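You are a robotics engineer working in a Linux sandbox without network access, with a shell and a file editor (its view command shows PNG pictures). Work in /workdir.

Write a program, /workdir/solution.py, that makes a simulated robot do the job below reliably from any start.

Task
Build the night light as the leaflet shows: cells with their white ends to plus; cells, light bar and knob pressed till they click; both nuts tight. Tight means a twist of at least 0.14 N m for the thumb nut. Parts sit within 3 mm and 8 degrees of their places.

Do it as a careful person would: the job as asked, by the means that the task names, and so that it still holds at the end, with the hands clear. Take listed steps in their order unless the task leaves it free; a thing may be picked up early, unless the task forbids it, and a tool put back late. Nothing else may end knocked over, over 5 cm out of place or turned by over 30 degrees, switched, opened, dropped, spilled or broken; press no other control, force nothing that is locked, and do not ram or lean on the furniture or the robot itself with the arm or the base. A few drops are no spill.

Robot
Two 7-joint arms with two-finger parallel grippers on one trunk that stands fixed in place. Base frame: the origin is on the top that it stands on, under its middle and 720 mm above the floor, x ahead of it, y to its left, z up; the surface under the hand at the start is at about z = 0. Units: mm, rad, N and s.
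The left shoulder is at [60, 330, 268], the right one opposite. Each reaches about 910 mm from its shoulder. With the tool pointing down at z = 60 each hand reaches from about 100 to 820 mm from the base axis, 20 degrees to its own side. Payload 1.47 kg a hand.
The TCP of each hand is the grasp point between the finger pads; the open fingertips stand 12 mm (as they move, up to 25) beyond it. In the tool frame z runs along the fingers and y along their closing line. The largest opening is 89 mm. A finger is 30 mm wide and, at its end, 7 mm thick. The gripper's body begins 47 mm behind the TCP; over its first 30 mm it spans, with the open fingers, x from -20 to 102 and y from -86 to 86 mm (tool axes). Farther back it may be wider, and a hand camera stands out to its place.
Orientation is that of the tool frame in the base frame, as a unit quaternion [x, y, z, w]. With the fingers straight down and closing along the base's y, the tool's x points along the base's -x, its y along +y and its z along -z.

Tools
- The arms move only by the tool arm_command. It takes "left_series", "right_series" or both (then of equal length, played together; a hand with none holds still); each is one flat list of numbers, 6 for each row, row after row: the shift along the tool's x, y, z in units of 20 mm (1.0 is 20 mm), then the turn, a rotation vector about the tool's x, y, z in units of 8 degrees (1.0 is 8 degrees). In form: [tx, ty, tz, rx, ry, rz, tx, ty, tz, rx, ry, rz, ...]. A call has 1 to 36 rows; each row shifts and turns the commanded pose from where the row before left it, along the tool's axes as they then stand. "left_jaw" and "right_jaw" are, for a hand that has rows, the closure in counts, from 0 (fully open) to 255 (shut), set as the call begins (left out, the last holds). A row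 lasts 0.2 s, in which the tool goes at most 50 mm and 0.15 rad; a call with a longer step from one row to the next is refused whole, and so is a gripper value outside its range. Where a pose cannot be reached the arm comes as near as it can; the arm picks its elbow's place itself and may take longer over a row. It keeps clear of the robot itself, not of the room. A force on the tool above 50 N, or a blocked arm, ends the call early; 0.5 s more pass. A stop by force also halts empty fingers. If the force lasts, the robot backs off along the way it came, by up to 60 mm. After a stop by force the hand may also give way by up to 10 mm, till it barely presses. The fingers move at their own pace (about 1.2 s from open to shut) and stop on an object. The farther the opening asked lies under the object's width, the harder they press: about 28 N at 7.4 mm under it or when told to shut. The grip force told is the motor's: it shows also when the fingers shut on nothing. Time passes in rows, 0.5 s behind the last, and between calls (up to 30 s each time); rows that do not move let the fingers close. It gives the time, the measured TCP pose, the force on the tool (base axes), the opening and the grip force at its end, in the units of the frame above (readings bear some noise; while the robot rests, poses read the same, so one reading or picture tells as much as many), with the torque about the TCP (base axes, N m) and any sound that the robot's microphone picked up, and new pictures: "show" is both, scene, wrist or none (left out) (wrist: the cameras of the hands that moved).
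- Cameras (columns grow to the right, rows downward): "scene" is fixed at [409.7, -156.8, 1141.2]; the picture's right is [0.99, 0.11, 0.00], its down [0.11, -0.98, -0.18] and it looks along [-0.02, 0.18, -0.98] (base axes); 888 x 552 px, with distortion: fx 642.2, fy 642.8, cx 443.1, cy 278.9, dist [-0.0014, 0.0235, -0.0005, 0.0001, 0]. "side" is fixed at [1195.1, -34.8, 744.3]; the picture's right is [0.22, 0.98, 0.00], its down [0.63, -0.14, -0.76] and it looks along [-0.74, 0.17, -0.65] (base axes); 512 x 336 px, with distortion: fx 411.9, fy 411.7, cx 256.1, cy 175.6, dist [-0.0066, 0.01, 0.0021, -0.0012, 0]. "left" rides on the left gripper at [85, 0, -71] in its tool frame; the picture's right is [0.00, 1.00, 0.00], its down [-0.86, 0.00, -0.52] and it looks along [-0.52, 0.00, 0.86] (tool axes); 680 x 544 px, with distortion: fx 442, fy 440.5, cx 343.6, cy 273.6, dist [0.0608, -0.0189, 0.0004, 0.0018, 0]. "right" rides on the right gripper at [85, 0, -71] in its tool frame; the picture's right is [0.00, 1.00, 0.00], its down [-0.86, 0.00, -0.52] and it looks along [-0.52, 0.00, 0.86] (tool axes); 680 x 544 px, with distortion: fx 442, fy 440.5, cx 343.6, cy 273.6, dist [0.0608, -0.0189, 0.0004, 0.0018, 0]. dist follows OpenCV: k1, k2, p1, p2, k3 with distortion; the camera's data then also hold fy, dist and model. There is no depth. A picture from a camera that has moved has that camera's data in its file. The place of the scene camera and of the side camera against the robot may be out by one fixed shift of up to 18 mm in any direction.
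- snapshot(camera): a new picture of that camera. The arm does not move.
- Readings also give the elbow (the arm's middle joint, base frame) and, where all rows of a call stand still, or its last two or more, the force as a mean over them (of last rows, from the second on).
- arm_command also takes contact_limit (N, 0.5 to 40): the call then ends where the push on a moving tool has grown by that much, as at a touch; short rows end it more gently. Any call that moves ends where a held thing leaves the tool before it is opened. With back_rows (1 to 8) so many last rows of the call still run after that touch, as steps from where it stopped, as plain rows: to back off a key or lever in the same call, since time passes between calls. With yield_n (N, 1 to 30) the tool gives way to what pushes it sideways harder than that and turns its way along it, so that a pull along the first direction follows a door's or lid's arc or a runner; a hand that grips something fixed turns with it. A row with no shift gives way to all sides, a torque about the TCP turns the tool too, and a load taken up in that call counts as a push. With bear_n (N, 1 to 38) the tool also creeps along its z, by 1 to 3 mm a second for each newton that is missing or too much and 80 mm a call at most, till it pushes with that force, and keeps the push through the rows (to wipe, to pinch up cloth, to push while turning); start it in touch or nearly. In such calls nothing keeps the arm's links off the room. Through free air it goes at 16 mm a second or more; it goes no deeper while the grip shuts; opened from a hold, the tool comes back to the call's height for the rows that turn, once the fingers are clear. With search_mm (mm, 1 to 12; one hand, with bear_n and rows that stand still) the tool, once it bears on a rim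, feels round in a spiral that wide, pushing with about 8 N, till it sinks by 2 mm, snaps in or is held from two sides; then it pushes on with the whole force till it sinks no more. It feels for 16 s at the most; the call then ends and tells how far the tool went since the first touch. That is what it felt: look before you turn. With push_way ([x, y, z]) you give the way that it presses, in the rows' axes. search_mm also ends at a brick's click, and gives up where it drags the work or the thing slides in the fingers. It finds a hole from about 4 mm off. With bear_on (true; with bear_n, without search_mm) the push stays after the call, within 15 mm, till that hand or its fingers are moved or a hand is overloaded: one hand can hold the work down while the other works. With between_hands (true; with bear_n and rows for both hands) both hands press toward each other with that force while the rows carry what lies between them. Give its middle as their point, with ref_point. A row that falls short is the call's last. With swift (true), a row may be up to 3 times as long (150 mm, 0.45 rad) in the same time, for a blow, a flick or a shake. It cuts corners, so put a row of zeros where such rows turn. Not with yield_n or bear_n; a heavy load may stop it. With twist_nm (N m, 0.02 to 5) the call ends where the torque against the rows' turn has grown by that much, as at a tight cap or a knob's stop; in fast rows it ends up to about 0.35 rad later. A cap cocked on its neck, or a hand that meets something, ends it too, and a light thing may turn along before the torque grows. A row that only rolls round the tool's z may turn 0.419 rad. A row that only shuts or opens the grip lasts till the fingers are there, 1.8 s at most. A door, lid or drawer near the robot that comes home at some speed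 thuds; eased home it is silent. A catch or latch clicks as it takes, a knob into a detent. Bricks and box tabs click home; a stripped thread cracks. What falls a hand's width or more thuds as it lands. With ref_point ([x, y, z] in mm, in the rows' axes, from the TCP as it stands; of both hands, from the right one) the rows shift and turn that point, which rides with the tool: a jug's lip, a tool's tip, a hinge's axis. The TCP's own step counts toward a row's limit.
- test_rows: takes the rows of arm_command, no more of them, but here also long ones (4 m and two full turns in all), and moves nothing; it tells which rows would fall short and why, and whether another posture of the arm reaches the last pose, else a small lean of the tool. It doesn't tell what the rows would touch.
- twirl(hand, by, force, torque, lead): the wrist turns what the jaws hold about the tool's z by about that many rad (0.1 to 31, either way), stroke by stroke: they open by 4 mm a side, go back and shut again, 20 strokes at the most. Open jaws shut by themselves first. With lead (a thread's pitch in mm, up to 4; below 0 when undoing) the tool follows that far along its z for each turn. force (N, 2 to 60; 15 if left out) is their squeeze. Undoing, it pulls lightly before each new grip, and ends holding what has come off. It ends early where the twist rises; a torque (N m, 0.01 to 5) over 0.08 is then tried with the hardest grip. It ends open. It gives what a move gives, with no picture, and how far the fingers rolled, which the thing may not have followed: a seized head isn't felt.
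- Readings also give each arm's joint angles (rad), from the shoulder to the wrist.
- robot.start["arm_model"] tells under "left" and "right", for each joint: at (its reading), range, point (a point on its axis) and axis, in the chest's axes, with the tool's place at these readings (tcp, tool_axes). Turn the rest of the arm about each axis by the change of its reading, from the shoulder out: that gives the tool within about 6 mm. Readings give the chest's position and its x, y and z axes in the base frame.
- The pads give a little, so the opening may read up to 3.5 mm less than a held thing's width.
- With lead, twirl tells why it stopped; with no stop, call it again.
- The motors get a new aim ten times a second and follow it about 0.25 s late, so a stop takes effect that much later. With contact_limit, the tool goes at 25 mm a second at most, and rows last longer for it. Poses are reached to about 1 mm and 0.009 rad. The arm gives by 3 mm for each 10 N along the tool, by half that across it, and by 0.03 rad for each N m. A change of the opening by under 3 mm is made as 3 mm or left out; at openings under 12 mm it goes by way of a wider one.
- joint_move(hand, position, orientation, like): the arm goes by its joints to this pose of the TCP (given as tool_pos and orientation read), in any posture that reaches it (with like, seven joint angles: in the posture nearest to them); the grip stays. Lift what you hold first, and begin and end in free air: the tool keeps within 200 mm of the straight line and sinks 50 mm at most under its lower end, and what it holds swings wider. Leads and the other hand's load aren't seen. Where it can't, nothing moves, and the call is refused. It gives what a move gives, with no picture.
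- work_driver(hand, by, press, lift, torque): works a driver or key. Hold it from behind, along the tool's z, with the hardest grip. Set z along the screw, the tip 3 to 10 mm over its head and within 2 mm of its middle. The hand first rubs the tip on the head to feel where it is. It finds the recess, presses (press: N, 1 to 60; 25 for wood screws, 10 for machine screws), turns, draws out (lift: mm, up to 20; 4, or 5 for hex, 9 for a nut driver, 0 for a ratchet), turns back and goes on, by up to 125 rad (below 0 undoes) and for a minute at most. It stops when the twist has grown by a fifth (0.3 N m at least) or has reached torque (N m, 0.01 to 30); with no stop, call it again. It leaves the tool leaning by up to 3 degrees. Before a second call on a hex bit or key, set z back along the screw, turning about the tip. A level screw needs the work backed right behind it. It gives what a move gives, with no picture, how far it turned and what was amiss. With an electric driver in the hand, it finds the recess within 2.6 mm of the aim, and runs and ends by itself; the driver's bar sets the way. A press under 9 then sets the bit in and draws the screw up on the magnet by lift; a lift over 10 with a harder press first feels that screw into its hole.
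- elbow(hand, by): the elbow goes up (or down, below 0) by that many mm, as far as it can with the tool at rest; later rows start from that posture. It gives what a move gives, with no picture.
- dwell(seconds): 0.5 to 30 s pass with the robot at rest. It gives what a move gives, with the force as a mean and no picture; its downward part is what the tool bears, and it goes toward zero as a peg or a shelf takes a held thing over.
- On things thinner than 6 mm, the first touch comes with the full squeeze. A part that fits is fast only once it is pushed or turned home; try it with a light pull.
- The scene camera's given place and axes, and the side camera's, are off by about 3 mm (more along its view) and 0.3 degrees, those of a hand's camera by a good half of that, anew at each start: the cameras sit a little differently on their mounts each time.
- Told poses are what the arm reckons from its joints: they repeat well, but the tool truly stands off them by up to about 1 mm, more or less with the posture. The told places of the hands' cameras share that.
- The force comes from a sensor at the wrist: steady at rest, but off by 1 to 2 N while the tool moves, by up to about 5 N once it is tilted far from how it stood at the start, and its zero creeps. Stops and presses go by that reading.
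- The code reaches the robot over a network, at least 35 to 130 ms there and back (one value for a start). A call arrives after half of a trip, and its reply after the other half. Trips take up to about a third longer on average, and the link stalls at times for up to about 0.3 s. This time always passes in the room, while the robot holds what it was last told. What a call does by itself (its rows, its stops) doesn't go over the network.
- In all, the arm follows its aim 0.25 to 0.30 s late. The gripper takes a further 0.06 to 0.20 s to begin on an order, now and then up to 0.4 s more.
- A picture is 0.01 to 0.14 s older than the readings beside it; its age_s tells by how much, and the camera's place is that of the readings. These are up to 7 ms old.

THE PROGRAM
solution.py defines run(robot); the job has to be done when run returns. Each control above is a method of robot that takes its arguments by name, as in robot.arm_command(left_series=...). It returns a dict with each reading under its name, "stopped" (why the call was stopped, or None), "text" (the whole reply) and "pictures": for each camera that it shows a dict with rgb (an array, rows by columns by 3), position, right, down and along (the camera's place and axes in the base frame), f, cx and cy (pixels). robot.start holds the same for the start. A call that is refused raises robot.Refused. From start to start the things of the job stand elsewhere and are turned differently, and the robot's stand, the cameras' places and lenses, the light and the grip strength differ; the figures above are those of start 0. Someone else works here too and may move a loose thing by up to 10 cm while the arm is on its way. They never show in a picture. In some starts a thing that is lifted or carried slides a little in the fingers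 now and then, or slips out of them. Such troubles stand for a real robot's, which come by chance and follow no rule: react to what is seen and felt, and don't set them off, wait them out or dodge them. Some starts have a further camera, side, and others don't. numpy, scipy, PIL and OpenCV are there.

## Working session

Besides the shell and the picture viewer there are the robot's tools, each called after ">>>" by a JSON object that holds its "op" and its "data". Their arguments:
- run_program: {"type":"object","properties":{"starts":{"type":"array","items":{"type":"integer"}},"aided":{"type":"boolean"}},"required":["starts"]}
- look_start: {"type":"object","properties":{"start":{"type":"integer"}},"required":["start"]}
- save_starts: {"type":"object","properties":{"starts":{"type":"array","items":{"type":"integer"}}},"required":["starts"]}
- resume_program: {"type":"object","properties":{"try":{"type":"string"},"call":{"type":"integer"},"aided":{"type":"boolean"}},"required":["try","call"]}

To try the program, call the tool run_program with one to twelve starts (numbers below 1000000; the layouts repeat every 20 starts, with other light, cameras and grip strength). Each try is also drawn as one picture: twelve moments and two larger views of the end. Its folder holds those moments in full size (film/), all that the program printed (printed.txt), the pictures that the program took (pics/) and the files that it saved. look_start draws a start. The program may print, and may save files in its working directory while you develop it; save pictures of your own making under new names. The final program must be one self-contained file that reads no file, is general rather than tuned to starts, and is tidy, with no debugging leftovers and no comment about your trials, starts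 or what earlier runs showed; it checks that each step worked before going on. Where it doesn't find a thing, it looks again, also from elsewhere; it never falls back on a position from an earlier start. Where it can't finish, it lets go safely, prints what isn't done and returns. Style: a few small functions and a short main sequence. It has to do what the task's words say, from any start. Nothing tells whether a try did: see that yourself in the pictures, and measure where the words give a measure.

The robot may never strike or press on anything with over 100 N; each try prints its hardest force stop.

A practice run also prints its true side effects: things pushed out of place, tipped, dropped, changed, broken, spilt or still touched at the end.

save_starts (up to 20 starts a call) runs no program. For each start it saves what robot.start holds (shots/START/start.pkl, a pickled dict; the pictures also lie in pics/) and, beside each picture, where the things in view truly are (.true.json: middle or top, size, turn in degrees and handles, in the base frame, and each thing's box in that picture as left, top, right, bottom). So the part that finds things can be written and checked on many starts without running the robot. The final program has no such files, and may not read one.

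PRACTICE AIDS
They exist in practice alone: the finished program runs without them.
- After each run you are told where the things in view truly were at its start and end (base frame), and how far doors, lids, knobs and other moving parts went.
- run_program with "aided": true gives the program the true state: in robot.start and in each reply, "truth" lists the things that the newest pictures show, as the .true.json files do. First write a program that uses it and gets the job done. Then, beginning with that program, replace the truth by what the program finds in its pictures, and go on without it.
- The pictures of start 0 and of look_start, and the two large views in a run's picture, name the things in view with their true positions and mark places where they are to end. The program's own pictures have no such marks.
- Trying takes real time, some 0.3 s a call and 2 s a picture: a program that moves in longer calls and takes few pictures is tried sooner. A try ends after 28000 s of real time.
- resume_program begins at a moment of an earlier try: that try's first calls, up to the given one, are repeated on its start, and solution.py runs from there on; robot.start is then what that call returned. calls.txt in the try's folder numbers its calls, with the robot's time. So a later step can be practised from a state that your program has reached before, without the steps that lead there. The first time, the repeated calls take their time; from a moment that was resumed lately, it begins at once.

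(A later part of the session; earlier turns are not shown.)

```bash
cd /workdir && cat src/c_vision.py src/d_arm.py
```

```text
# ------------------------------------------------------------------------------------------------------------ vision

WORK_AREA = (50, 760), (-450, 450)
SHADES = {  # each is higher on a thing of that colour than around it
    "white": lambda r, g, b: np.minimum(np.minimum(r, g), b),
    "dark": lambda r, g, b: -(r + g + b) / 3,
    "black": lambda r, g, b: -(r + g + b),
    "grey": lambda r, g, b: b - r,
    "blue": lambda r, g, b: b - r,
    "wood": lambda r, g, b: r - (g + b) / 2,
    "green": lambda r, g, b: g - r,
    "yellow": lambda r, g, b: 0.6 * (r + g - b),
}


class View:
    """A picture of a hand's camera, with the camera's frame and the hand that shows in it."""

    def __init__(self, picture, frame, hand):
        self.rgb, self.frame, self.hand, self.shades = picture["rgb"], frame, hand, {}
        self.focus = picture["f"]
        self.lens = np.array([[picture["f"], 0, picture["cx"]], [0, picture["fy"], picture["cy"]], [0, 0, 1]])
        self.distortion = np.array(picture["dist"], float)

    @property
    def eye(self):
        return self.frame[:3, 3]

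    def move(self, correction):
        self.frame, self.hand = correction @ self.frame, [Thing(part.kind, correction @ part.frame) for part in self.hand]

    def shade(self, name):
        """The picture in one shade, freed of distortion."""
        if name not in self.shades:
            image = cv2.GaussianBlur(SHADES[name](*cv2.split(self.rgb.astype(np.float32))), (0, 0), 0.6)
            maps = cv2.initUndistortRectifyMap(self.lens, self.distortion, None, self.lens, image.shape[::-1], 5)
            self.shades[name] = cv2.remap(image, *maps, cv2.INTER_CUBIC, borderValue=np.nan)
        return self.shades[name]

    def project(self, points):
        """The pixels of points, and their depths."""
        scaled = (points - self.eye) @ self.frame[:3, :3] @ self.lens.T
        return scaled[..., :2] / np.maximum(scaled[..., 2:], 1), scaled[..., 2]

    def shows(self, points, border=0):
        pixels, depths = self.project(points)
        return (depths > 20) & ((pixels > border) & (pixels < np.array(self.rgb.shape[1::-1]) - border)).all(-1)


def sample(image, pixels):
    return cv2.remap(image, pixels.astype(np.float32), None, cv2.INTER_LINEAR, borderValue=np.nan)


def in_line(view, thing, other):
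    """Whether the other thing may cover this one in the view, or show right behind it."""
    rays = np.array([thing.middle, other.middle]) - view.eye
    ranges = norm(rays, axis=1)
    widths = np.arcsin(np.minimum(np.array([thing.kind.radius, other.kind.radius]) / ranges, 1))
    return widths[1] > 1.5 or np.arccos(np.clip(rays[0] @ rays[1] / ranges.prod(), -1, 1)) < widths.sum()


def outline(view, thing, others):
    """The thing's edge points that stand out in the view, with the outward normal across the line of sight at each."""
    kind, eye = thing.kind, thing.local(view.eye)
    rays = kind.points - eye
    on_rim = ((kind.face_a * rays).sum(1) > 0) != ((kind.face_b * rays).sum(1) > 0)
    index = np.flatnonzero(on_rim & (kind.point_shades != "None") & view.shows(apply(thing.frame, kind.points), 12))
    rays = rays[index] / norm(rays[index], axis=1)[:, None]
    normals = np.cross(rays, kind.along[index])
    lengthwise = norm(normals, axis=1)
    normals *= (np.sign((normals * (kind.face_a + kind.face_b)[index]).sum(1)) / (lengthwise + 1e-9))[:, None]
    points, rays, normals = apply(thing.frame, kind.points[index]), *(np.array([rays, normals]) @ thing.frame[:3, :3].T)
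    clear, shades = lengthwise > 0.3, kind.point_shades[index]
    for other in [thing, *(other for other in others if in_line(view, thing, other))]:
        eye, grown = other.local(view.eye), 1 if other in view.hand else -0.3
        clear &= ~other.kind.crossed(eye, other.local(points - 2 * rays), grown)
        for shade in set(shades) & set(other.kind.shades):
            chosen = shades == shade
            behind = other.local((points + 1.2 * normals + 150 * rays)[chosen])
            clear[chosen] &= ~other.kind.crossed(eye, behind, 0, other.kind.shades == shade)
    return index[clear], points[clear], normals[clear]


def find_edges(view, thing, others, reach):
    """For each outline point, the plane through the eye and the nearest edge of its shade, within reach mm.

    Rows hold the point in the thing's frame, the plane, the edge's strength (0 to 1) and the size of a pixel there.
    """
    index, points, normals = outline(view, thing, others)
    if not len(index):
        return np.zeros((0, 9))
    pixels, depths = view.project(points)
    across = (normals @ view.frame[:3, :3])[:, :2]
    across /= norm(across, axis=1)[:, None]
    span = max(2.0, reach * view.focus / np.median(depths))
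    offsets = np.arange(-np.ceil(span) - 1.5, np.ceil(span) + 1.6, 0.5)
    profiles, shades = np.zeros((len(index), len(offsets))), thing.kind.point_shades[index]
    for shade in set(shades):
        chosen = shades == shade
        profiles[chosen] = sample(view.shade(shade), pixels[chosen, None] + offsets[:, None] * across[chosen, None])
    falls, offsets = np.nan_to_num(profiles[:, :-4] - profiles[:, 4:]), offsets[2:-2]
    best = 1 + (falls * np.exp(-0.5 * (offsets / span) ** 2))[:, 1:-1].argmax(1)
    before, fall, after = np.take_along_axis(falls, best[:, None] + (-1, 0, 1), 1).T
    offset = offsets[best] + 0.5 * np.clip((before - after) / np.minimum(2 * (before - 2 * fall + after), -1e-6), -1, 1)
    strength = np.clip((fall - 3) / 12, 0, 1) * (fall >= np.maximum(before, after) - 0.5)
    lines = np.column_stack([across, -(across * pixels).sum(1) - offset]) @ view.lens @ view.frame[:3, :3].T
    lines /= norm(lines, axis=1)[:, None]
    return np.column_stack([thing.kind.points[index], lines, -lines @ view.eye, strength, depths / view.focus])


def stiffness(shifts, turns, frame=np.eye(4)):
    """The weight of a belief about a frame, from how far it may be off along and about the axes of a frame."""
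    axes = np.kron(np.eye(2), frame[:3, :3])
    return axes @ np.diag(1 / np.square([*shifts, *turns])) @ axes.T


def fit(kind, guess, belief, views, others, reaches=(3, 1.5, 0.8)):
    """The frame near the guess at which the kind's outline lies on edges, and the share of the outline that does."""
    frame = guess
    for reach in reaches:
        edges = np.vstack([find_edges(view, Thing(kind, frame), [*others, *view.hand], reach) for view in views])
        normals, strength, noise = edges[:, 3:6], edges[:, 7], np.hypot(0.6 * edges[:, 8], 0.2)
        for _ in range(4):
            points = apply(frame, edges[:, :3])
            misses = (points * normals).sum(1) + edges[:, 6]
            weights = strength / (1 + (misses / np.maximum(reach / 2, noise)) ** 2) ** 2 / (3 * noise) ** 2
            rates = np.hstack([normals, np.cross(points - frame[:3, 3], normals)])
            drift = np.r_[(frame - guess)[:3, 3], turn_of(frame @ inv(guess))]
            step = np.linalg.solve(belief + rates.T * weights @ rates, -belief @ drift - rates.T @ (weights * misses))
            frame = moved(frame, step[:3], step[3:])
    return frame, (strength * np.exp(-0.25 * (misses / noise) ** 2)).sum() / (len(edges) + 5)


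def mask_of(view, kind, others):
    """An image that is NaN where the view shows the robot, or a known thing that could be taken for the kind."""
    mask = np.zeros(view.rgb.shape[:2], np.float32)
    for other in [*others, *view.hand]:
        for shade, corners in zip(other.kind.shades, other.kind.corners):
            pixels, depths = view.project(apply(other.frame, corners))
            if depths.min() > 5 and (shade == kind.slices[0][0] or other.kind.name in ("hand", "leaflet", "robot")):
                hull = cv2.convexHull(np.int32(pixels))
                cv2.polylines(cv2.fillConvexPoly(mask, hull, np.nan), [hull], True, np.nan, 5)
    return mask


def contrast_pairs(kind, shade, plane):
    """Pairs of points in a plane through the kind, one just inside and one just outside its solids of that shade."""
    span = np.arange(-1.6 * kind.radius - 10, 1.6 * kind.radius + 10, kind.step)
    points = apply(plane, grid(span, span, [0]))
    inside = (kind.outside(points)[:, kind.shades == shade].min(1) < 0.1).reshape(len(span), -1)
    depths, nearest = distance_transform_edt(binary_dilation(inside), return_indices=True)
    points, chosen = points.reshape(len(span), -1, 3), inside & (depths < 4.5)
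    return np.random.default_rng(0).permutation(np.stack([points[chosen], points[tuple(nearest)][chosen]], 1))[:60]


def likely_places(kind, views, others, count):
    """The upright frames at which the kind's outline shows the most contrast, the best first."""
    step, masks = kind.step, [mask_of(view, kind, others) for view in views]
    border = int(1.6 * kind.radius / step) + 8
    xs, ys = (np.arange(low - border * step, high + border * step, step) for low, high in WORK_AREA)

    @lru_cache(None)
    def layer(shade, height):
        places = grid(xs, ys, [height]).reshape(len(xs), len(ys), 3)
        seen = np.array([sample(view.shade(shade) + mask, view.project(places)[0]) for view, mask in zip(views, masks)])
        return cv2.divide(np.nansum(seen, 0), np.isfinite(seen).sum(0, np.float32))

    def shifted(shade, point):
        row, column, level = np.round(point / (step, step, 2 * step)).astype(int) + (border, border, 0)
        return layer(shade, 2 * step * level)[row:row + len(xs) - 2 * border, column:column + len(ys) - 2 * border]

    yaws = np.linspace(0, 2 * pi, 1 if kind in (KNOB, NUT) else 48, endpoint=False)
    scores = np.zeros((len(yaws), len(xs) - 2 * border, len(ys) - 2 * border), np.float32)
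    for shade, plane in kind.slices:
        pairs = contrast_pairs(kind, shade, plane)
        for score, yaw in zip(scores, yaws):
            for inner, outer in apply(pose((0, 0, kind.level), (0, 0, yaw)), pairs):
                score += cv2.patchNaNs(shifted(shade, inner) - shifted(shade, outer), 0).clip(-40, 40) / len(pairs)
    best, found = scores.max(0), []
    for _ in range(count):
        row, column = np.unravel_index(best.argmax(), best.shape)
        found.append(pose((xs[row + border], ys[column + border], 0), (0, 0, yaws[scores[:, row, column].argmax()])))
        cv2.circle(best, (int(column), int(row)), 4, -99, -1)
    return found


def settle(kind, guesses, views, others, reaches):
    """The best fit from these guesses, as a thing, and its support. The first guess is trusted a little more."""
    belief = stiffness((20, 20, kind.play[0]), (kind.play[1], kind.play[1], 0.3))
    fits = [fit(kind, guess, belief, views, others, reaches) for guess in guesses]
    frame, support = fits[np.argmax([support + 0.03 * (n == 0) for n, (_, support) in enumerate(fits)])]
    return Thing(kind, frame), support


def search(kind, views, others):
    """The thing of this kind that the views show best, and its support."""
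    found, boards = [], [other for other in others if other.kind is BOARD]
    for place in likely_places(kind, views, others, 5):
        on_board = any(BOARD.outside(board.local(place[None, :3, 3]))[0, 0] < 1 for board in boards)
        guesses = [raised(place, BOARD_TOP * on_board) @ rest for rest in kind.rests]
        found.append(settle(kind, guesses, views, others, (2 * kind.step, kind.step, 2, 1)))
    return max(found, key=lambda pair: pair[1])


def align(views, board, others):
    """Shifts each view so that all agree on where the board is."""
    belief = stiffness((3, 3, 0.01), (1e-4, 1e-4, 0.003))
    seen = [fit(BOARD, board.frame, belief, [view], others, (8, 5, 3, 2))[0] for view in views]
    board.frame = moved(board.frame, np.mean([frame - board.frame for frame in seen], 0)[:3, 3])
    for view, frame in zip(views, seen):
        view.move(board.frame @ inv(frame))


# -------------------------------------------------------------------------------------------------------------- arms

CAMERA = pose((85, 0, -70.5), (0, -0.5433, 0)) @ pose(turn=(0, 0, pi / 2))
JOINT_GIVE = 1e-3 / np.array([1500, 1500, 1000, 1000, 1000, 800, 800])
TOOL_GIVE = np.diag([0.15, 0.15, 0.3])
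ROW_UNITS = np.repeat([20, np.radians(8)], 3)
STILL = np.zeros(6)
LINK_RADIUS = 55


class Trouble(Exception):
    """A step did not work out."""


class Arm:
    """An arm with its gripper and camera. aim is the pose that it was last told; held is a thing in the tool frame."""

    def __init__(self, robot, side):
        self.robot, self.side, self.inward = robot, side, 1 if side == "right" else -1
        self.model = {key: np.array(value, float) for key, value in robot.start["arm_model"][side].items()}
        self.chest = pose(robot.start["chest position"])
        self.shoulder = apply(self.chest, self.model["point"][0])
        self.flange = pose(self.model["tcp"], Rotation.from_matrix(self.model["tool_axes"].T).as_rotvec())
        self.camera, self.held, self.clicks, self.zero = CAMERA, None, 0, np.zeros(3)
        self.read(robot.start)
        self.aim = self.tool

    def chain(self, joints):
        """The joints' points and axes, and the tool's frame, at these angles."""
        frame, points, axes = self.chest, [], []
        for point, axis, angle in zip(self.model["point"], self.model["axis"], joints - self.model["at"]):
            points.append(apply(frame, point))
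            axes.append(frame[:3, :3] @ axis)
            frame = frame @ pose(point, axis * angle) @ pose(-point)
        return np.array(points), np.array(axes), frame @ self.flange

    def rough_joints(self, goal, swing):
        """Joint angles that roughly point the arm at the goal, with the shoulder swung inward by so much."""
        offset = goal[:3, 3] - 250 * goal[:3, 2] - self.shoulder
        bearing = np.arctan2(offset[1], offset[0])
        return np.array([self.inward * bearing + swing, 0.2, -swing, 2, 0, 1, self.inward * (bearing - yaw_of(goal))])

    def solve(self, goal, like):
        """The joint angles that reach the goal, like the given ones and with the same first angle, or None."""
        joints = like.copy()
        for _ in range(25):
            points, axes, tool = self.chain(joints)
            error = np.r_[(goal - tool)[:3, 3] / 300, turn_of(goal @ inv(tool))]
            if norm(error) < 1e-3:
                joints[6] = (joints[6] + pi) % (2 * pi) - pi
                low, high = self.model["range"].T
                return joints if (joints > low + 0.12).all() and (joints < high - 0.12).all() and joints[3] > 0.7 else None
            rates = np.hstack([np.cross(axes, tool[:3, 3] - points) / 300, axes])[1:]
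            step = np.linalg.solve(rates @ rates.T + 1e-3 * np.eye(6), rates @ error)
            joints[1:] += step / max(1, norm(step) / 0.7)
        return None

    def links(self, joints):
        """The middles of balls of LINK_RADIUS that cover the arm from the shoulder to the wrist."""
        points, axes, _ = self.chain(joints)
        shoulder, elbow, wrist = points[[1, 3, 5]]
        housing = shoulder + 70 * self.inward * axes[1]
        return np.vstack([np.linspace(housing, points[2], 5), np.linspace(elbow, wrist, 6),
                          *(points[n] + np.outer((-45, 45), axes[n]) for n in (3, 5))])

    def hand(self, tool, gap=None):
        """The gripper, and what it holds, with the tool at this frame."""
        held = [Thing(self.held.kind, tool @ self.held.frame)] if self.held else []
        return [Thing(hand_kind(round(self.gap if gap is None else gap)), tool), *held]

    def read(self, reply):
        """Takes in a reply, and tells whether the call was stopped."""
        turn = Rotation.from_quat(reply[self.side + "_orientation"]).as_rotvec()
        self.reply, self.tool = reply, pose(reply[self.side + "_tool_pos"], turn)
        self.joints, self.force, self.moment, self.gap = (
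            np.array(reply[self.side + key]) for key in ("_joint angles", "_ft_force", "_moment", "_finger_gap"))
        self.gap, self.clicks = float(self.gap), self.clicks + reply["text"].count("snap")
        if reply["stopped"]:
            self.aim = self.tool
        if self.held and "left the tool" in str(reply["stopped"]):
            name, self.held = self.held.kind.name, None
            raise Trouble(f"the {name} slipped out of the fingers")
        return bool(reply["stopped"])

    def send(self, rows, gap=None, **options):
        """Plays rows of shifts in mm and turns in rad."""
        if gap is not None:
            options[self.side + "_jaw"] = round(255 * (1 - min(gap / OPEN, 1)))
        series = (np.array(rows) / ROW_UNITS).ravel().tolist()
        return any(self.read(self.robot.arm_command(**{self.side + "_series": series[n:n + 216]}, **options))
                   for n in range(0, len(series), 216))

    def move(self, goal, step=10, **options):
        """Moves the tool straight to the goal, so many mm a row, and tells whether it was stopped."""
        change, self.aim = inv(self.aim) @ goal, goal
        count = int(max(norm(change[:3, 3]) / step, norm(turn_of(change)) / 0.1)) + 1
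        shift, turn = change[:3, 3] / count, turn_of(change) / count
        return self.send([np.r_[apply(pose(turn=-n * turn), shift), turn] for n in range(count)] + [STILL], **options)

    def swing(self, joints, goal):
        """Goes by the joints to the goal, in that posture."""
        self.aim = goal
        orientation = Rotation.from_matrix(goal[:3, :3]).as_quat().tolist()
        if self.read(self.robot.joint_move(hand=self.side, position=goal[:3, 3].tolist(), orientation=orientation,
                                           like=joints.tolist())):
            raise Trouble("the arm was stopped on its way")

    def look(self):
        self.send([STILL], show="wrist")
        picture = self.reply["pictures"][self.side]
        axes = np.column_stack([picture[key] for key in ("right", "down", "along")]) @ CAMERA[:3, :3].T
        self.tool = pose(self.tool[:3, 3], Rotation.from_matrix(axes).as_rotvec())
        return View(picture, self.tool @ self.camera, self.hand(self.tool))

    def grip(self, gap):
        self.send([STILL], gap)

    def reach(self, goal):
        """Moves to a goal close by through free air, and takes out what the arm lags behind."""
        self.move(goal)
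        for _ in range(3):
            miss = (goal - self.tool)[:3, 3]
            if norm(miss) > 4:
                raise Trouble("the arm fell short")
            if norm(miss[:2]) > 0.45:
                self.move(moved(self.aim, 0.7 * miss))
        self.zero = self.force

    def touch(self, shift):
        """Moves slowly by the shift, and tells whether the tool met something."""
        return self.move(moved(self.aim, shift), 2, contact_limit=4)

    def push(self, force):
        """Bears straight down with this force, allowing for how the arm gives."""
        points, axes, tool = self.chain(self.joints)
        rates = np.cross(axes, tool[:3, 3] - points)
        give = rates.T * JOINT_GIVE @ rates + tool[:3, :3] @ TOOL_GIVE @ tool[:3, :3].T
        self.move(moved(self.aim, give @ (self.force - self.zero - (0, 0, force))), 1.5)

    def roll(self, angle, step=0.4, pitch=0, **options):
        """Turns the tool about its own axis, as a thread of that pitch would, and tells whether it was stopped."""
        count, advance = int(abs(angle) / step) + 1, (0, 0, pitch * angle / (2 * pi))
        self.aim = self.aim @ pose(advance, (0, 0, angle))
        return self.send([np.r_[advance, 0, 0, angle] / count] * count, **options)

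    def calibrate(self, views):
        """Corrects the camera's place on the hand from where the open fingers show in these views."""
        tools = [view.hand[0].frame for view in views]
        for view, tool in zip(views, tools):
            view.frame, view.hand = CAMERA, []
        fingers, _ = fit(OPEN_FINGERS, np.eye(4), stiffness((3, 3, 3), (1e-5,) * 3), views, [], (5, 4, 3, 2, 1, 0.6))
        self.camera = moved(CAMERA, -fingers[:3, 3])
        for view, tool in zip(views, tools):
            view.frame, view.hand = tool @ self.camera, self.hand(tool)
```

```bash
cd /workdir && cat src/e_bench.py src/f_steps.py
```

```text
# ------------------------------------------------------------------------------------------------------------- bench

SURE = 0.55
SURVEY_SPOTS = [(230, 130, 430), (520, 150, 380)]
LOOSE = [COVER, *PANELS, BAR, NUT, NUT, CELL, CELL, KNOB]


class Bench:
    """The two arms, the things known to be on the table, and those among them that are built together."""

    def __init__(self, robot):
        self.arms, self.out = [Arm(robot, "right"), Arm(robot, "left")], None
        self.things, self.built = [Thing(TABLE), Thing(STAND), Thing(UNSEEN)], []

    def others(self, *things):
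        return [thing for thing in self.things if thing not in things]

    def loose(self, kind):
        return [thing for thing in self.others(*self.built[1:]) if thing.kind is kind]

    def room(self, parts, limit, *ignored):
        """How far the parts are from the things on the table, up to the limit."""
        for part, thing in product(parts, self.others(*ignored)):
            limit = part.room_to(thing, limit)
        return limit

    def link_room(self, arm, joints):
        """How far the arm's links are from the tall things."""
        tall = [apply(thing.frame, thing.kind.surface) for thing in self.things if thing.kind.radius > 200]
        return cdist(arm.links(joints), np.vstack(tall)).min() - LINK_RADIUS

    def posture(self, arm, tool):
        """Joint angles that reach the tool frame with the links clear, or None."""
        best, most = None, 8
        for swing in (0, 0.3, 0.6, 0.9, 1.2, -0.3, -0.6):
            joints = arm.solve(tool, arm.rough_joints(tool, swing))
            room = -1 if joints is None else self.link_room(arm, joints)
            if room > most:
                best, most = joints, room
            if most > 35 or (best is None and joints is None and swing > 0):
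                break
        return best

    def strain(self, arm, tool, lift=90):
        """The cost of reaching the tool frame: for a stretched or folded elbow, a wound-up wrist and near obstacles."""
        joints = self.posture(arm, tool)
        if joints is None or arm.solve(raised(tool, lift), joints) is None:
            return np.inf
        cramped = max(0, 35 - self.link_room(arm, joints))
        return 5 * max(0, 1.5 - joints[3]) + 10 * max(0, joints[3] - 2.8) + abs(joints[6]) / 5 + cramped / 6

    def is_clear(self, arm, start, end, margins):
        for joints in np.linspace(start, end, int(abs(end - start).max() / 0.06) + 3)[1:-1]:
            hand = arm.hand(arm.chain(joints)[2])
            if self.room(hand, margins[0]) < margins[0] or self.link_room(arm, joints) < margins[1]:
                return False
        return True

    def route(self, arm, goal):
        """Postures that lead to the goal clear of everything: up, across and down."""
        ends = [arm.joints, self.posture(arm, goal)]
        if ends[1] is None:
            raise Trouble("a pose is out of reach")
        margins = (min(self.room(arm.hand(arm.chain(joints)[2]), 15) for joints in ends) - 2,
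                   min(20, *(self.link_room(arm, joints) for joints in ends)) - 3)
        floor = 100 if norm((goal - arm.tool)[:2, 3]) > 80 else 0
        lifts = [np.maximum((0, 40, 90, 160, 240, 330), floor - frame[2, 3]) for frame in (arm.tool, goal)]
        stops = [[arm.solve(raised(frame, lift), joints) if lift else joints for lift in heights]
                 for frame, joints, heights in zip((arm.tool, goal), ends, lifts)]
        for first, second in sorted(product(range(6), repeat=2), key=sum):
            route = [ends[0], stops[0][first], stops[1][second], ends[1]]
            if all(joints is not None for joints in route) and all(
                    self.is_clear(arm, route[n], route[n + 1], margins) for n in (1, 0, 2)):
                return route
        raise Trouble("no clear way was found")

    def follow(self, arm, goal):
        route = self.route(arm, goal)
        steps = [joints for start, end in zip(route, route[1:]) if start is not end
                 for joints in np.linspace(start, end, int(abs(end - start)[:6].max() / 0.8) + 2)[1:]]
        for joints in steps[:-1]:
            arm.swing(joints, arm.chain(joints)[2])
        arm.swing(steps[-1], goal)

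    def park(self, arm):
        self.follow(arm, downward((260, -470 * arm.inward, 420), -0.6 * arm.inward))
        self.out = None

    def travel(self, arm, goal):
        """Takes the tool to the goal, with the other arm out of the way."""
        if self.out not in (None, arm):
            self.park(self.out)
        self.out = arm
        self.follow(arm, goal)

    def survey(self, turn=0.0):
        """Views of the whole table from high up, by the cameras of the empty hands."""
        views = []
        for arm in (arm for arm in self.arms if not arm.held):
            own = []
            for x, y, z in SURVEY_SPOTS:
                self.travel(arm, downward((x + 40 * abs(turn), -y * arm.inward, z), turn * arm.inward, 0.54))
                if arm.gap < OPEN - 1:
                    arm.grip(OPEN)
                own.append(arm.look())
            if arm.camera is CAMERA:
                arm.calibrate(own)
            views += own
        return views

    def take_stock(self):
        """Finds the board, the leaflet and all parts."""
        for arm in self.arms:
            arm.move(raised(arm.tool, max(0, 380 - arm.tool[2, 3])), 30)
        self.park(self.arms[1])
        views, unseen = self.survey(), self.things.pop()
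        for kind in (BOARD, LEAFLET, BASE, *LOOSE):
            self.things.append(search(kind, views, self.things)[0])
            if kind is BOARD:
                align(views, self.things[-1], self.things[:-1])
        self.board = self.loose(BOARD)[0]

    def viewpoint(self, thing, earlier):
        """The best arm and tool frame for a close look at the thing, from another side than the earlier views."""
        options = []
        for arm, extra, tilt, yaw in product(self.arms, (0, 70, 150), (0, -0.3, 0.3), np.arange(12) * pi / 6):
            distance = 150 + thing.kind.radius + extra
            tool = downward(thing.middle, yaw, tilt) @ pose(-apply(CAMERA, (0, 0, distance)))
            alike = max([0, *(-view.frame[:3, 0] @ -tool[:3, 1] for view in earlier)])
            cost = extra / 70 + 2 * abs(tilt) + 6 * alike + 2 * (arm is not self.out) + norm(turn_of(inv(arm.tool) @ tool)) / 3
            options += [] if arm.held else [(cost, arm, tool)]
        best = (99, None, None)
        for cost, arm, tool in sorted(options, key=lambda option: option[0]):
            if cost < best[0] and self.room(arm.hand(tool), 20) >= 20:
                eye, points = apply(tool, CAMERA[:3, 3]), apply(thing.frame, thing.kind.surface[::7])
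                hidden = np.any([other.kind.crossed(other.local(eye), other.local(points), -1)
                                 for other in self.others(thing, *self.built)], 0)
                best = min(best, (cost + 6 * hidden.mean() + self.strain(arm, tool, 50) / 2, arm, tool), key=lambda option: option[0])
        if best[1] is None:
            raise Trouble(f"the {thing.kind.name} cannot be looked at")
        return best[1:]

    def look_at(self, thing, views):
        arm, tool = self.viewpoint(thing, views)
        self.travel(arm, tool)
        return [*views, arm.look()]

    def refit(self, thing, views, guesses=(), reaches=(5, 3, 1.5, 0.8)):
        """Measures the thing anew, and tells whether the views show it. What is built together moves together."""
        found, support = settle(thing.kind, [thing.frame, *guesses], views, self.others(thing), reaches)
        if support > SURE:
            if thing.kind in (CELL, KNOB, NUT):
                found.frame = levelled(found.frame, thing.kind.middle, 0 if thing.kind is CELL else 2)
            change = found.frame @ inv(thing.frame)
            for part in self.built if thing in self.built else [thing]:
                part.frame = change @ part.frame
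        return support > SURE

    def measure(self, thing):
        """Looks at the thing from two sides or more; returns the views, and whether they show it."""
        views = self.look_at(thing, self.look_at(thing, []))
        seen = self.refit(thing, views, rest_guesses(thing))
        if thing.kind in (KNOB, NUT) and lean_of(thing.frame) > 0.25:
            views = self.look_at(thing, self.look_at(thing, views))
            seen = self.refit(thing, views, rest_guesses(thing))
        for other in self.others(thing, *self.built):
            if other.kind in (BOARD, BAR, CELL, KNOB) and other.room_to(thing, 40) < 40:
                self.refit(other, views)
        return views, seen

    def locate(self, thing):
        """Measures the thing; where it is not seen, searches for it nearby and then all over the table."""
        decoys = []
        for attempt in range(6):
            views, seen = self.measure(thing)
            if seen:
                return
            decoys.append(Thing(thing.kind, thing.frame))
            found, support = search(thing.kind, views, self.others(thing))
            if support < SURE or attempt % 2:
                views = self.survey((0.5, -0.5, 0)[attempt % 3])
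                found, support = search(thing.kind, views, self.others(thing) + decoys[1:])
            thing.frame = found.frame
        raise Trouble(f"the {thing.kind.name} was not found")


def rest_guesses(thing):
    """Other ways in which the thing may lie on its spot."""
    if thing.kind not in (CELL, KNOB, NUT, BAR):
        return []
    heading = yaw_of(thing.frame)
    rests = [pose(turn=(0, 0, heading + flip)) @ rest for rest in thing.kind.rests for flip in (0, pi)[:1 + (thing.kind is CELL)]]
    return [moved(rest, thing.middle - apply(rest, thing.kind.middle)) for rest in rests]


# ---------------------------------------------------------------------------------------------------------- handling

def grips(width, height, beyond, offsets=(0,), tilts=(0,), rolls=(0,), yaws=(0, pi)):
    """Grips across a part, as cost, width and tool frame; the fingertips go so far beyond a point at that height."""
    return [(abs(offset) / 15 + 4 * abs(tilt) + 3 * abs(roll), width,
             downward((0, 0, height), yaw, tilt) @ pose(turn=(roll, 0, 0))
             @ pose((offset, 0, beyond + 0.27 * width * abs(roll) - tip_reach(width))))
            for yaw, offset, tilt, roll in product(yaws, offsets, tilts, rolls)]


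def either_way(*values):
    return [0, *values, *-np.array(values)]


def righting_grips(width, height):
    """Grips on a round part from any side, costed by how far from upright the hand can set it down."""
    return [(abs(offset) / 15 + 15 * max(0, tilt - 1.15, -0.7 - tilt), *grips(width, height, 4, [offset], [tilt])[0][1:])
            for offset, tilt in product(either_way(4, 8), np.arange(-2.8, 3.3, 0.2))]


# turns leave a part the same; grips serve to build it in, spare grips only to move it to a free spot;
# entry is how far above its seat it may first meet something, and slack how far above the seat it rests unpressed.
Handling = namedtuple("Handling", "turns grips spare entry slack")
ROUND = [pose(turn=(0, 0, angle)) for angle in np.arange(24) * pi / 12]
ROLLED = [pose((0, 0, 6.9), (angle, 0, 0)) @ pose((0, 0, -6.9)) for angle in either_way(0.15)]
HANDLING = {
    CELL: Handling(ROLLED, grips(13.8, 6.9, 3.5, either_way(6, 12), either_way(0.15, 0.3)),
                   grips(13.8, 6.9, 3.5, either_way(18, 26), either_way(0.3))
                   + grips(49, 6.9, 3.5, either_way(4, 9), yaws=(pi / 2, -pi / 2)), 13, 8.5),
    BAR: Handling(BOTH_WAYS, grips(35.8, 9.9, 4.3, either_way(15, 30), either_way(0.15), either_way(0.2, 0.4)),
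                  grips(35.8, 9.9, 4.3, either_way(50), either_way(0.15), either_way(0.2, 0.4)), 8, 6),
    COVER: Handling(BOTH_WAYS, grips(59, 26, 10, either_way(15)), grips(59, 30, 5, either_way(35)), 49, 2),
    NUT: Handling(ROUND, grips(22, 9.5, 4.5, either_way(4, 8), yaws=[0]), righting_grips(22, 9.5), 11, 7),
    KNOB: Handling(ROUND, grips(21, 9, 4, either_way(4, 8), yaws=[0]), righting_grips(21, 8), 11, 5),
    **{kind: Handling([np.eye(4)], grips(4, height, 5), [], 9, 2.5) for kind, height in zip(PANELS, (23, 66, 96))},
}
Plan = namedtuple("Plan", "cost arm width gap grip take_turn put_turn", defaults=[None] * 6)


def rate_tool(bench, tool, gap, thing):
    """The cost of having the tool at this frame, for leaning and for being near anything but the thing."""
    lean, room = pi - lean_of(tool), 4 * (lean_of(tool) > pi - 1)
    for back in (0, 20):
        room = room > 0.3 and bench.room([Thing(hand_kind(round(gap)), tool @ pose((0, 0, -back)))], room, thing)
    return (4 - room) ** 2 / 3 + 3 * lean + 10 * max(0, lean - 0.3) if room > 0.3 else np.inf


def cheapest(bench, tools, gap, thing):
    """For each arm, the cost and the index of the cheapest among these tool frames."""
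    best = {arm: (np.inf, 0) for arm in bench.arms}
    for (cost, n), arm in product(sorted((rate_tool(bench, tool, gap, thing), n) for n, tool in enumerate(tools)), best):
        if cost < best[arm][0]:
            best[arm] = min(best[arm], (cost + bench.strain(arm, tools[n]), n))
    return best


def plan_grip(bench, thing, target=None):
    """The best way to take the thing and put it at the target; with no target, to take it only."""
    handling, best = HANDLING[thing.kind], Plan(np.inf)
    options = [(cost + extra, width, width + play, grip) for play, extra in ((13, 0), (7, 1.5))
               for cost, width, grip in handling.grips + handling.spare * (target is None)]
    for cost, width, gap, grip in sorted(options, key=lambda option: option[0]):
        if cost > best.cost:
            break
        takes = cheapest(bench, [thing.frame @ turn @ grip for turn in handling.turns], gap, thing)
        puts = dict.fromkeys(takes, (0, 0))
        if target is not None and cost + min(takes.values())[0] < best.cost:
            tools = [raised(target, handling.slack) @ turn @ grip for turn in handling.turns]
            puts = cheapest(bench, tools, width + 8, thing)
        for arm in bench.arms:
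            total = cost + takes[arm][0] + puts[arm][0] + 0.7 * (arm is not bench.out)
            if total < best.cost:
                best = Plan(total, arm, width, gap, grip, handling.turns[takes[arm][1]], handling.turns[puts[arm][1]])
    return best


def pick(bench, thing, plan):
    """Takes the thing after a last look at it, and lifts it."""
    arm, name = plan.arm, thing.kind.name
    bench.travel(arm, thing.frame @ plan.take_turn @ plan.grip @ pose((0, 0, -45)))
    arm.grip(plan.gap)
    belief = stiffness((3, 3, 0.5), (0.01, 0.01, 0.03))
    thing.frame, support = fit(thing.kind, thing.frame, belief, [arm.look()], bench.others(thing))
    if support < SURE - 0.15:
        raise Trouble(f"the {name} is not where it was")
    goal = thing.frame @ plan.take_turn @ plan.grip
    arm.reach(goal @ pose((0, 0, -26 if thing.kind in (COVER, *PANELS) else -16)))
    if arm.touch(goal[:3, 2] * (inv(arm.tool) @ goal)[2, 3]):
        arm.move(raised(arm.aim, 0.7))
    deep_enough = (inv(arm.tool) @ goal)[2, 3] < 2.5
    if deep_enough:
        arm.grip(0)
    if not deep_enough or not -4 < arm.gap - plan.width < 2:
        arm.grip(plan.gap)
        arm.move(goal @ pose((0, 0, -45)))
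        raise Trouble(f"the {name} was not caught")
    in_hand = inv(arm.tool) @ thing.frame @ plan.take_turn
    arm.held = Thing(thing.kind, moved(in_hand, (0, -apply(in_hand, thing.kind.middle)[1], 0)))
    bench.things.remove(thing)
    arm.move(raised(arm.aim, 20), 4)
    arm.move(raised(arm.aim, 30))


def free_spot(bench, arm):
    """A tool frame that has the held part on a free spot of the board, as upright as the hand can turn it."""
    held, spots = arm.held, apply(bench.board.frame, grid(np.arange(-250, 251, 25), np.arange(-110, 111, 22), [0]))
    tilt = min(np.arange(-0.4, 0.86, 0.05), key=lambda tilt: lean_of(downward((0, 0, 0), 0, tilt) @ held.frame))
    for spot in sorted(spots, key=lambda spot: norm(spot - (440, 0, 0)) + norm(spot - arm.tool[:3, 3]) / 2):
        if bench.room([Thing(CLEARING, pose(spot))], 4) < 4:
            continue
        tools = [downward((0, 0, 0), yaw, tilt) for yaw in np.arange(12) * pi / 6]
        for tool in sorted(tools, key=lambda tool: norm(turn_of(inv(arm.tool) @ tool))):
            lowest = min(apply(part.frame, part.kind.surface)[:, 2].min() for part in arm.hand(tool))
            tool = moved(tool, (*(spot - apply(tool, held.middle))[:2], BOARD_TOP - lowest))
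            if bench.room(arm.hand(raised(tool, 8), arm.gap + 10), 7) >= 7 and bench.strain(arm, tool) < 3:
                return tool
    raise Trouble("there is no free spot")


def set_down(bench, arm):
    tool = free_spot(bench, arm)
    bench.travel(arm, raised(tool, 35))
    arm.reach(raised(tool, 8))
    arm.touch((0, 0, -12))
    release(bench, arm, arm.tool @ arm.held.frame)


def refit_held(bench, arm, view):
    """Measures how the part sits in the fingers."""
    kind, tool = arm.held.kind, view.hand[0].frame
    belief, held = stiffness((3, 0.4, 1.5), (0.1 if kind is BAR else 0.005, 0.03, 0.004), tool), view.hand.pop()
    frame, support = fit(kind, held.frame, belief, [view], [], (4, 2.5, 1.5, 0.8))
    view.hand.append(Thing(kind, frame))
    arm.held.frame = inv(tool) @ frame
    return support


def put(bench, arm, anchor, seat):
    """Lowers the held part into its seat, which is given in the anchor's frame, and leaves it gripped."""
    handling = HANDLING[arm.held.kind]

    def goal(height):
        return raised(anchor.frame @ seat @ inv(arm.held.frame), height)

    def aside():
        options = [goal(handling.entry + 30) @ pose((0, side, 0)) for side in (-45, 45)]
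        return max(options, key=lambda tool: (bench.posture(arm, tool) is not None, bench.room(arm.hand(tool), 20),
                                              anchor.local(tool[:3, 3])[1]))

    bench.travel(arm, aside())
    views = [arm.look()]
    refit_held(bench, arm, views[0])
    if not bench.refit(anchor, views, reaches=(8, 5, 3, 1.5, 0.8)):
        raise Trouble("the base is not where it was")
    for offset in [(0, 0), (1, 0), (-1, 0), (0, 1), (0, -1), (2, 0), (-2, 0)]:
        bench.travel(arm, goal(handling.entry + 12))
        views = [views[0], arm.look()]
        refit_held(bench, arm, views[1])
        bench.refit(anchor, views, reaches=(2, 1.5, 0.8))
        arm.reach(goal(handling.entry + 2) @ pose((*offset, 0)))
        for _ in range(3):
            if arm.touch((0, 0, (goal(-3) - arm.tool)[2, 3])):
                arm.push(4)
            if (arm.tool - goal(0))[2, 3] < handling.slack:
                return
        arm.move(raised(arm.aim, handling.entry + 8), 4)
    raise Trouble(f"the {arm.held.kind.name} does not go in")


def release(bench, arm, frame):
    """Opens the fingers a little and draws them back; the part is taken to be at the frame."""
    thing, arm.held = Thing(arm.held.kind, frame), None
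    arm.grip(max(arm.gap + 10, 14))
    arm.move(arm.aim @ pose((0, 0, -55)))
    bench.things.append(thing)
    return thing


def press(bench, arm, thing):
    """Presses the part home with shut fingers, and tells whether it clicked."""
    top = np.r_[thing.middle[:2], apply(thing.frame, thing.kind.surface)[:, 2].max() + tip_reach(0)]
    tool, clicks = downward(top, yaw_of(arm.aim)), arm.clicks
    arm.grip(0)
    arm.reach(raised(tool, HANDLING[thing.kind].slack + 5))
    arm.touch((0, 0, -HANDLING[thing.kind].slack - 8))
    for force in range(5, 45, 5):
        arm.push(force)
        if arm.clicks > clicks and force >= 20:
            break
    arm.push(0)
    arm.move(raised(tool, 45))
    return arm.clicks > clicks


def tighten(bench, arm):
    """Screws the gripped nut down stroke by stroke, and pulls it tight while bearing on it to hold the base still."""
    for _ in range(16):
        arm.push(3)
        if arm.roll(2 - arm.inward * arm.joints[6], 0.25, 0.8, twist_nm=0.05):
            break
        held, arm.held = arm.held, None
        arm.push(0)
        arm.grip(31)
        arm.roll(-2 - arm.inward * arm.joints[6])
        arm.grip(0)
        arm.held = held
    for force in (8, 15, 20):
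        arm.push(force)
    tight = arm.roll(0.7, 0.02, 0.8, twist_nm=0.2)
    arm.push(0)
    return tight


# --------------------------------------------------------------------------------------------------------------- job

STEPS = [
    (CELL, BASE, (29.5, 18, 14.1)), (CELL, BASE, (-29.5, 18, 14.1)), (BAR, BASE, (0, 18, 23)), (COVER, BASE, (0, 18, 10)),
    (NUT, BASE, (-84, 18, 48)), (NUT, BASE, (84, 18, 48)), (KNOB, BASE, (0, -30, 14)),
    *[(kind, COVER, (0, y, 30)) for kind, y in zip(PANELS, (-15, 0, 15))],
]


def install(bench, kind, anchor, seat):
    thing = max(bench.loose(kind), key=lambda thing: thing.middle[2])
    for _ in range(4):
        bench.locate(thing)
        plan, detour = plan_grip(bench, thing, anchor.frame @ seat), plan_grip(bench, thing)
        if plan.cost < detour.cost + 5:
            break
        if not detour.arm:
            raise Trouble(f"no grip was found for the {kind.name}")
        pick(bench, thing, detour)
        set_down(bench, detour.arm)
        thing = bench.things[-1]
    arm = plan.arm
    pick(bench, thing, plan)
    put(bench, arm, anchor, seat @ plan.put_turn)
    done = tighten(bench, arm) if kind is NUT else True
    thing = release(bench, arm, anchor.frame @ seat)
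    if kind in (CELL, BAR, KNOB):
        done = press(bench, arm, thing)
    if not done:
        raise Trouble(f"the {kind.name} is not home")
    bench.built.append(thing)


def run(robot):
    bench = Bench(robot)
    bench.take_stock()
    bench.built = bench.loose(BASE)
    bench.locate(bench.built[0])
    for kind, anchor_kind, place in STEPS:
        anchor = next(thing for thing in bench.built if thing.kind is anchor_kind)
        for attempt in range(3):
            try:
                install(bench, kind, anchor, pose(place))
                break
            except Trouble as trouble:
                print(trouble)
                if bench.out.held:
                    return
        else:
            return
    bench.park(bench.out)
```

```bash
cd /workdir && cat mk.sh lg.sh fk.sh dev/dbg.py dev/off.py; ls dev runs
```

```text
#!/bin/bash
cd /workdir
if [ "$1" = final ]; then cat src/*.py > solution.py; else cat src/*.py dev/dbg.py $1 > solution.py; fi
python -m pyflakes solution.py 2>/dev/null; python -c "import ast;ast.parse(open('solution.py').read())"; wc -l solution.py
#!/bin/bash
# lg.sh RUNPREFIX [grep -v pattern]
for d in /workdir/runs/$1*; do echo "== $d"; grep -Ev "${2:-^$}" $d/log.txt | cut -c1-${3:-220}; done
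cd /workdir; (OMP_NUM_THREADS=1 python dev/fake.py 1 2 3 4 5 6 7 8 9 10 > v/o1.txt 2>&1 &  OMP_NUM_THREADS=1 python dev/fake.py 11 12 13 14 15 16 17 18 19 > v/o2.txt 2>&1; wait); cat v/o1.txt v/o2.txt


# ---- debugging appendix (not part of the final program)
import time as _time, traceback as _tb, pickle as _pk
_LOG = open("log.txt", "w", buffering=1)
_S = dict(calls=0, clock=0.0, truth={}, views=[], t0=_time.time())
_NAMES = {'board': 'board', 'leaflet': 'leaflet', 'base': 'light base', 'light bar': 'bar', 'thumb nut': 'nut'}
def _f(a, n=1): return '[' + ' '.join(f'{x:.{n}f}' for x in np.ravel(a)) + ']'
def _log(*a): print(f"#{_S['calls']} {_S['clock']:.0f}s", *a, file=_LOG)
def _fr(kind, F): return f"{_f(apply(F, kind.middle))} yaw {np.degrees(np.arctan2(-F[0,1], F[1,1])):.1f} lean {np.degrees(lean_of(F)):.1f}"
def _vs(kind, F):
    c = [t for t in _S['truth'].get(_NAMES.get(kind.name, kind.name), [])]
    if not c: return ''
    t = min(c, key=lambda t: norm(t['centre'] - apply(F, kind.middle)))
    return f" | true {t['centre']} yaw {t['yaw']} tilt {t['tilt']} d {_f(apply(F, kind.middle) - t['centre'])}"
class _Robot:
    def __init__(s, robot): s.r = robot; s.start = robot.start; s.note(robot.start)
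    def note(s, r):
        _S['clock'] = r.get('clock', _S['clock'])
        for k in ('board', 'leaflet', 'light base', 'cover', 'bar', 'nut', 'cell', 'knob', 'forest panel', 'mountain panel', 'sun panel'):
            c = [t for t in r.get('truth', []) if k in t['name'].replace('night light kit', 'kit')]
            if c: _S['truth'][k] = c
    def __getattr__(s, name):
        def call(**k):
            _S['calls'] += 1
            try: r = getattr(s.r, name)(**k)
            except s.r.Refused as e:
                _log('REFUSED', name, e); raise
            s.note(r)
            x = ' | '.join(l for l in r['text'].split('\n') if l and not l.startswith(('left_', 'right_', 'chest', 'clock', 'left joints', 'right joints', 'picture')))
            if x and (r['stopped'] or 'heard' in x or 'reach' in x): _log('    >>', x[:200])
            return r
        return s.r.Refused if name == 'Refused' else call
def _wrap(owner, name, after):
    g = globals(); f = g[name] if owner is None else getattr(owner, name)
    def w(*a, **k):
        t = _time.process_time(); r = f(*a, **k); m = after(r, *a, **k)
        dt = _time.process_time() - t
        if m: _log(m + (f' ({dt:.0f} cpu)' if dt > 3 else ''))
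        return r
    if owner is None: g[name] = w
    else: setattr(owner, name, w)
def _st(a): return f"{a.side[0]} {_f(a.tool[:3,3])} gap {a.gap} F {_f(a.force - a.zero)} Mz {a.moment[2]}"
_wrap(None, 'search', lambda r, kind, views, others: f"search {kind.name} {r[1]:.2f} {_fr(kind, r[0].frame)}{_vs(kind, r[0].frame)}")
_settle = settle
def settle(kind, guesses, views, others, reaches):
    r = _settle(kind, guesses, views, others, reaches); _S['support'] = r[1]; _S['found'] = r[0].frame; return r
_wrap(Bench, 'refit', lambda r, b, t, views, *a, **k: f"  refit {t.kind.name} n{len(views)} {_S['support']:.2f} {_fr(t.kind, _S['found'])}{_vs(t.kind, _S['found'])}")
_fit = fit
def fit(*a, **k):
    r = _fit(*a, **k); _S['fit'] = r; return r
_wrap(None, 'refit_held', lambda r, b, a, v: f"  held {r:.2f} in tool {_f(a.held.middle)} turn {_f(np.degrees(turn_of(a.held.frame @ inv(_S['held0']))))} {_fr(a.held.kind, v.hand[1].frame)}{_vs(a.held.kind, v.hand[1].frame)}")
_wrap(None, 'plan_grip', lambda r, b, t, *a: f"plan {t.kind.name} {'direct' if a else 'detour'} {r.cost:.1f} " + (f"{r.arm.side} gap {r.gap:.0f} grip {_f(r.grip[:3,3])} z {_f(r.grip[:3,2],2)} tool z {_f((t.frame @ r.take_turn @ r.grip)[:3,2],2)}" if r.arm else ''))
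_wrap(None, 'set_down', lambda r, b, a: f"set down {_fr(b.things[-1].kind, b.things[-1].frame)}")
def _picked(r, b, t, p):
    a = p.arm; _S['held0'] = a.held.frame; return f"picked {t.kind.name} last look {_S['fit'][1]:.2f} {_fr(t.kind, t.frame)} in tool {_f(a.held.middle)} gap {a.gap}"
_wrap(None, 'pick', _picked)
_wrap(Bench, 'follow', lambda r, b, a, g: f"   go {a.side[0]} {_f(g[:3,3],0)} q {_f(a.joints)} links {b.link_room(a, a.joints):.0f}")
_wrap(Arm, 'reach', lambda r, a, g: f"   reach err {_f((a.tool - g)[:3,3])} {_st(a)}")
_wrap(Arm, 'touch', lambda r, a, s: f"   touch {r} {_st(a)}")
_wrap(Arm, 'push', lambda r, a, f: f"   push {f} {_st(a)}")
_wrap(Arm, 'roll', lambda r, a, ang, *x, **k: f"   roll {ang:.2f} {r} j7 {a.joints[6]} {_st(a)}")
_wrap(Arm, 'calibrate', lambda r, a, v: f"calibrate {_f((a.camera - CAMERA)[:3,3], 2)} {_S['fit'][1]:.2f}")
_wrap(None, 'install', lambda r, b, k, *a: f"=== DONE {k.name}")
def _looked(v, a):
    _S['views'].append(dict(call=_S['calls'], side=a.side, frame=v.frame, tool=a.tool, gap=a.gap, held=a.held and (a.held.kind.name, a.held.frame),
        things=[(t.kind.name, t.frame) for t in _S['bench'].things], truth=a.reply.get('truth')))
    _pk.dump(_S['views'], open('views.pkl', 'wb'))
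_wrap(Arm, 'look', _looked)
_wrap(Bench, '__init__', lambda r, b, robot: _S.update(bench=b))
_Ti = Trouble.__init__
def _ti(s, m): _log('!!! TROUBLE', m); _Ti(s, m)
Trouble.__init__ = _ti
_run = run
def run(robot):
    try: _run(_Robot(robot))
    except Exception:
        _log(_tb.format_exc()); print('CRASH', _tb.format_exc()[-300:])
    _log(f'END real {_time.time() - _S["t0"]:.0f} cpu {_time.process_time():.0f}')
"""offline helpers: load the program's pieces and the saved pictures"""
import sys,json,glob,re,time,os
sys.path.insert(0,'/workdir')
exec(compile(''.join(open(f).read() for f in sorted(glob.glob('/workdir/src/*.py'))),'all','exec'),globals())
from mont import mont
CAM=np.eye(4); s_=0.517; c_=np.sqrt(1-s_**2)
CAM[:3,:3]=np.column_stack([(0,1,0),(-c_,0,-s_),(-s_,0,c_)]); CAM[:3,3]=(85,0,-70.5)
def rundir(r): return glob.glob(f'/workdir/runs/{r:03d}_*')[0] if isinstance(r,int) else '/workdir/runs/'+r
def pic(r,name):
    d=rundir(r); j=json.load(open(f'{d}/pics/{name}.json')); j['rgb']=cv2.imread(f'{d}/pics/{name}.png')[:,:,::-1].copy(); return j
def mkview(r,name,gap=89,shift=(0,0,0)):
    j=pic(r,name); F=np.eye(4); F[:3,:3]=Rotation.from_matrix(np.column_stack([j['right'],j['down'],j['along']])).as_matrix(); F[:3,3]=j['position']
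    tool=F@inv(CAM); v=View(j,moved(F,tool[:3,:3]@shift),[Thing(hand_kind(gap),tool)]); v.name=name; v.tool=tool; return v
def shots(s):
    tags=[l.split('[')[0][5:].strip() for l in open(f'/workdir/runs/008_start{s}/printed.txt') if l.startswith('SHOT')]
    p=sorted(f.split('/')[-1][:-4] for f in glob.glob(f'/workdir/runs/008_start{s}/pics/*.png') if not f.split('/')[-1].startswith('000'))
    return list(zip(tags,p))
def truths(s):
    out={}
    for f in glob.glob(f'/workdir/shots/{s%20}/pics/*.true.json')+glob.glob(f'/workdir/shots/{s%20+20}/pics/*.true.json'):
        for t in json.load(open(f))['things']: out[(t['name'],tuple(t['centre']))]=t
    return list(out.values())
def draw(v,things,sc=1.5,gain=1.0,only=None):
    im=cv2.undistort(v.rgb[:,:,::-1],v.lens,v.distortion); im=cv2.convertScaleAbs(cv2.resize(im,None,fx=sc,fy=sc,interpolation=cv2.INTER_CUBIC),alpha=gain)
    for t in (only or things):
        i,p,n=outline(v,t,[o for o in list(things)+list(v.hand) if o is not t])
        for q in (v.project(p)[0]+.5)*sc-.5: cv2.circle(im,(int(round(q[0]*8)),int(round(q[1]*8))),6,(255,0,255),-1,cv2.LINE_AA,3)
    return im
def yawd(F): return np.degrees(np.arctan2(F[1,0],F[0,0]))
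def tilt_of(F): return np.degrees(np.arccos(np.clip(F[2,2],-1,1)))
STARTS=(41,42,45,46,48,50,51,54,55,57)
def calib(r,names):
    vs=[View(pic(r,n),CAM.copy(),[]) for n in names]
    F,s=fit(OPEN_FINGERS,np.eye(4),stiffness((3,3,3),(1e-5,)*3),vs,[],(5,4,3,2,1,.6))
    return -F[:3,3],s
def load(s):
    r=f'008_start{s}'; sh=shots(s); cal={c:calib(r,[p for t,p in sh[:6] if c in p]) for c in ('left','right')}
    return [(t,mkview(r,p,shift=cal[p[4:]][0])) for t,p in sh],cal
dev:
a1.py
base3.pkl
bundle.pkl
c1.py
c2.py
col.pkl
dbg.py
f1.py
fake.py
fing.pkl
fk2.py
g1.py
g2.py
g3.py
h1.py
h2.py
h3.py
h4.py
kin.py
meas.py
off.py
p1.py
p2.py
pf.py
surv41.pkl
surv42.pkl
surv45.pkl
surv46.pkl
surv48.pkl
surv50.pkl
surv51.pkl
surv54.pkl
surv55.pkl
surv57.pkl
t1.py
t2.py
t3.py
t4.py
t5.py
t6.py
x1.py
x2.py
x3.py
x4.py
x5.py
x6.py
x7.py
xlib.py
xlib2.py

runs:
003_start6
004_start6
005_start12
006_start6
007_start26
008_start41
008_start42
008_start45
008_start46
008_start48
008_start50
008_start51
008_start54
008_start55
008_start57
009_start12
010_start12
010_start13
011_start13
011_start19
```

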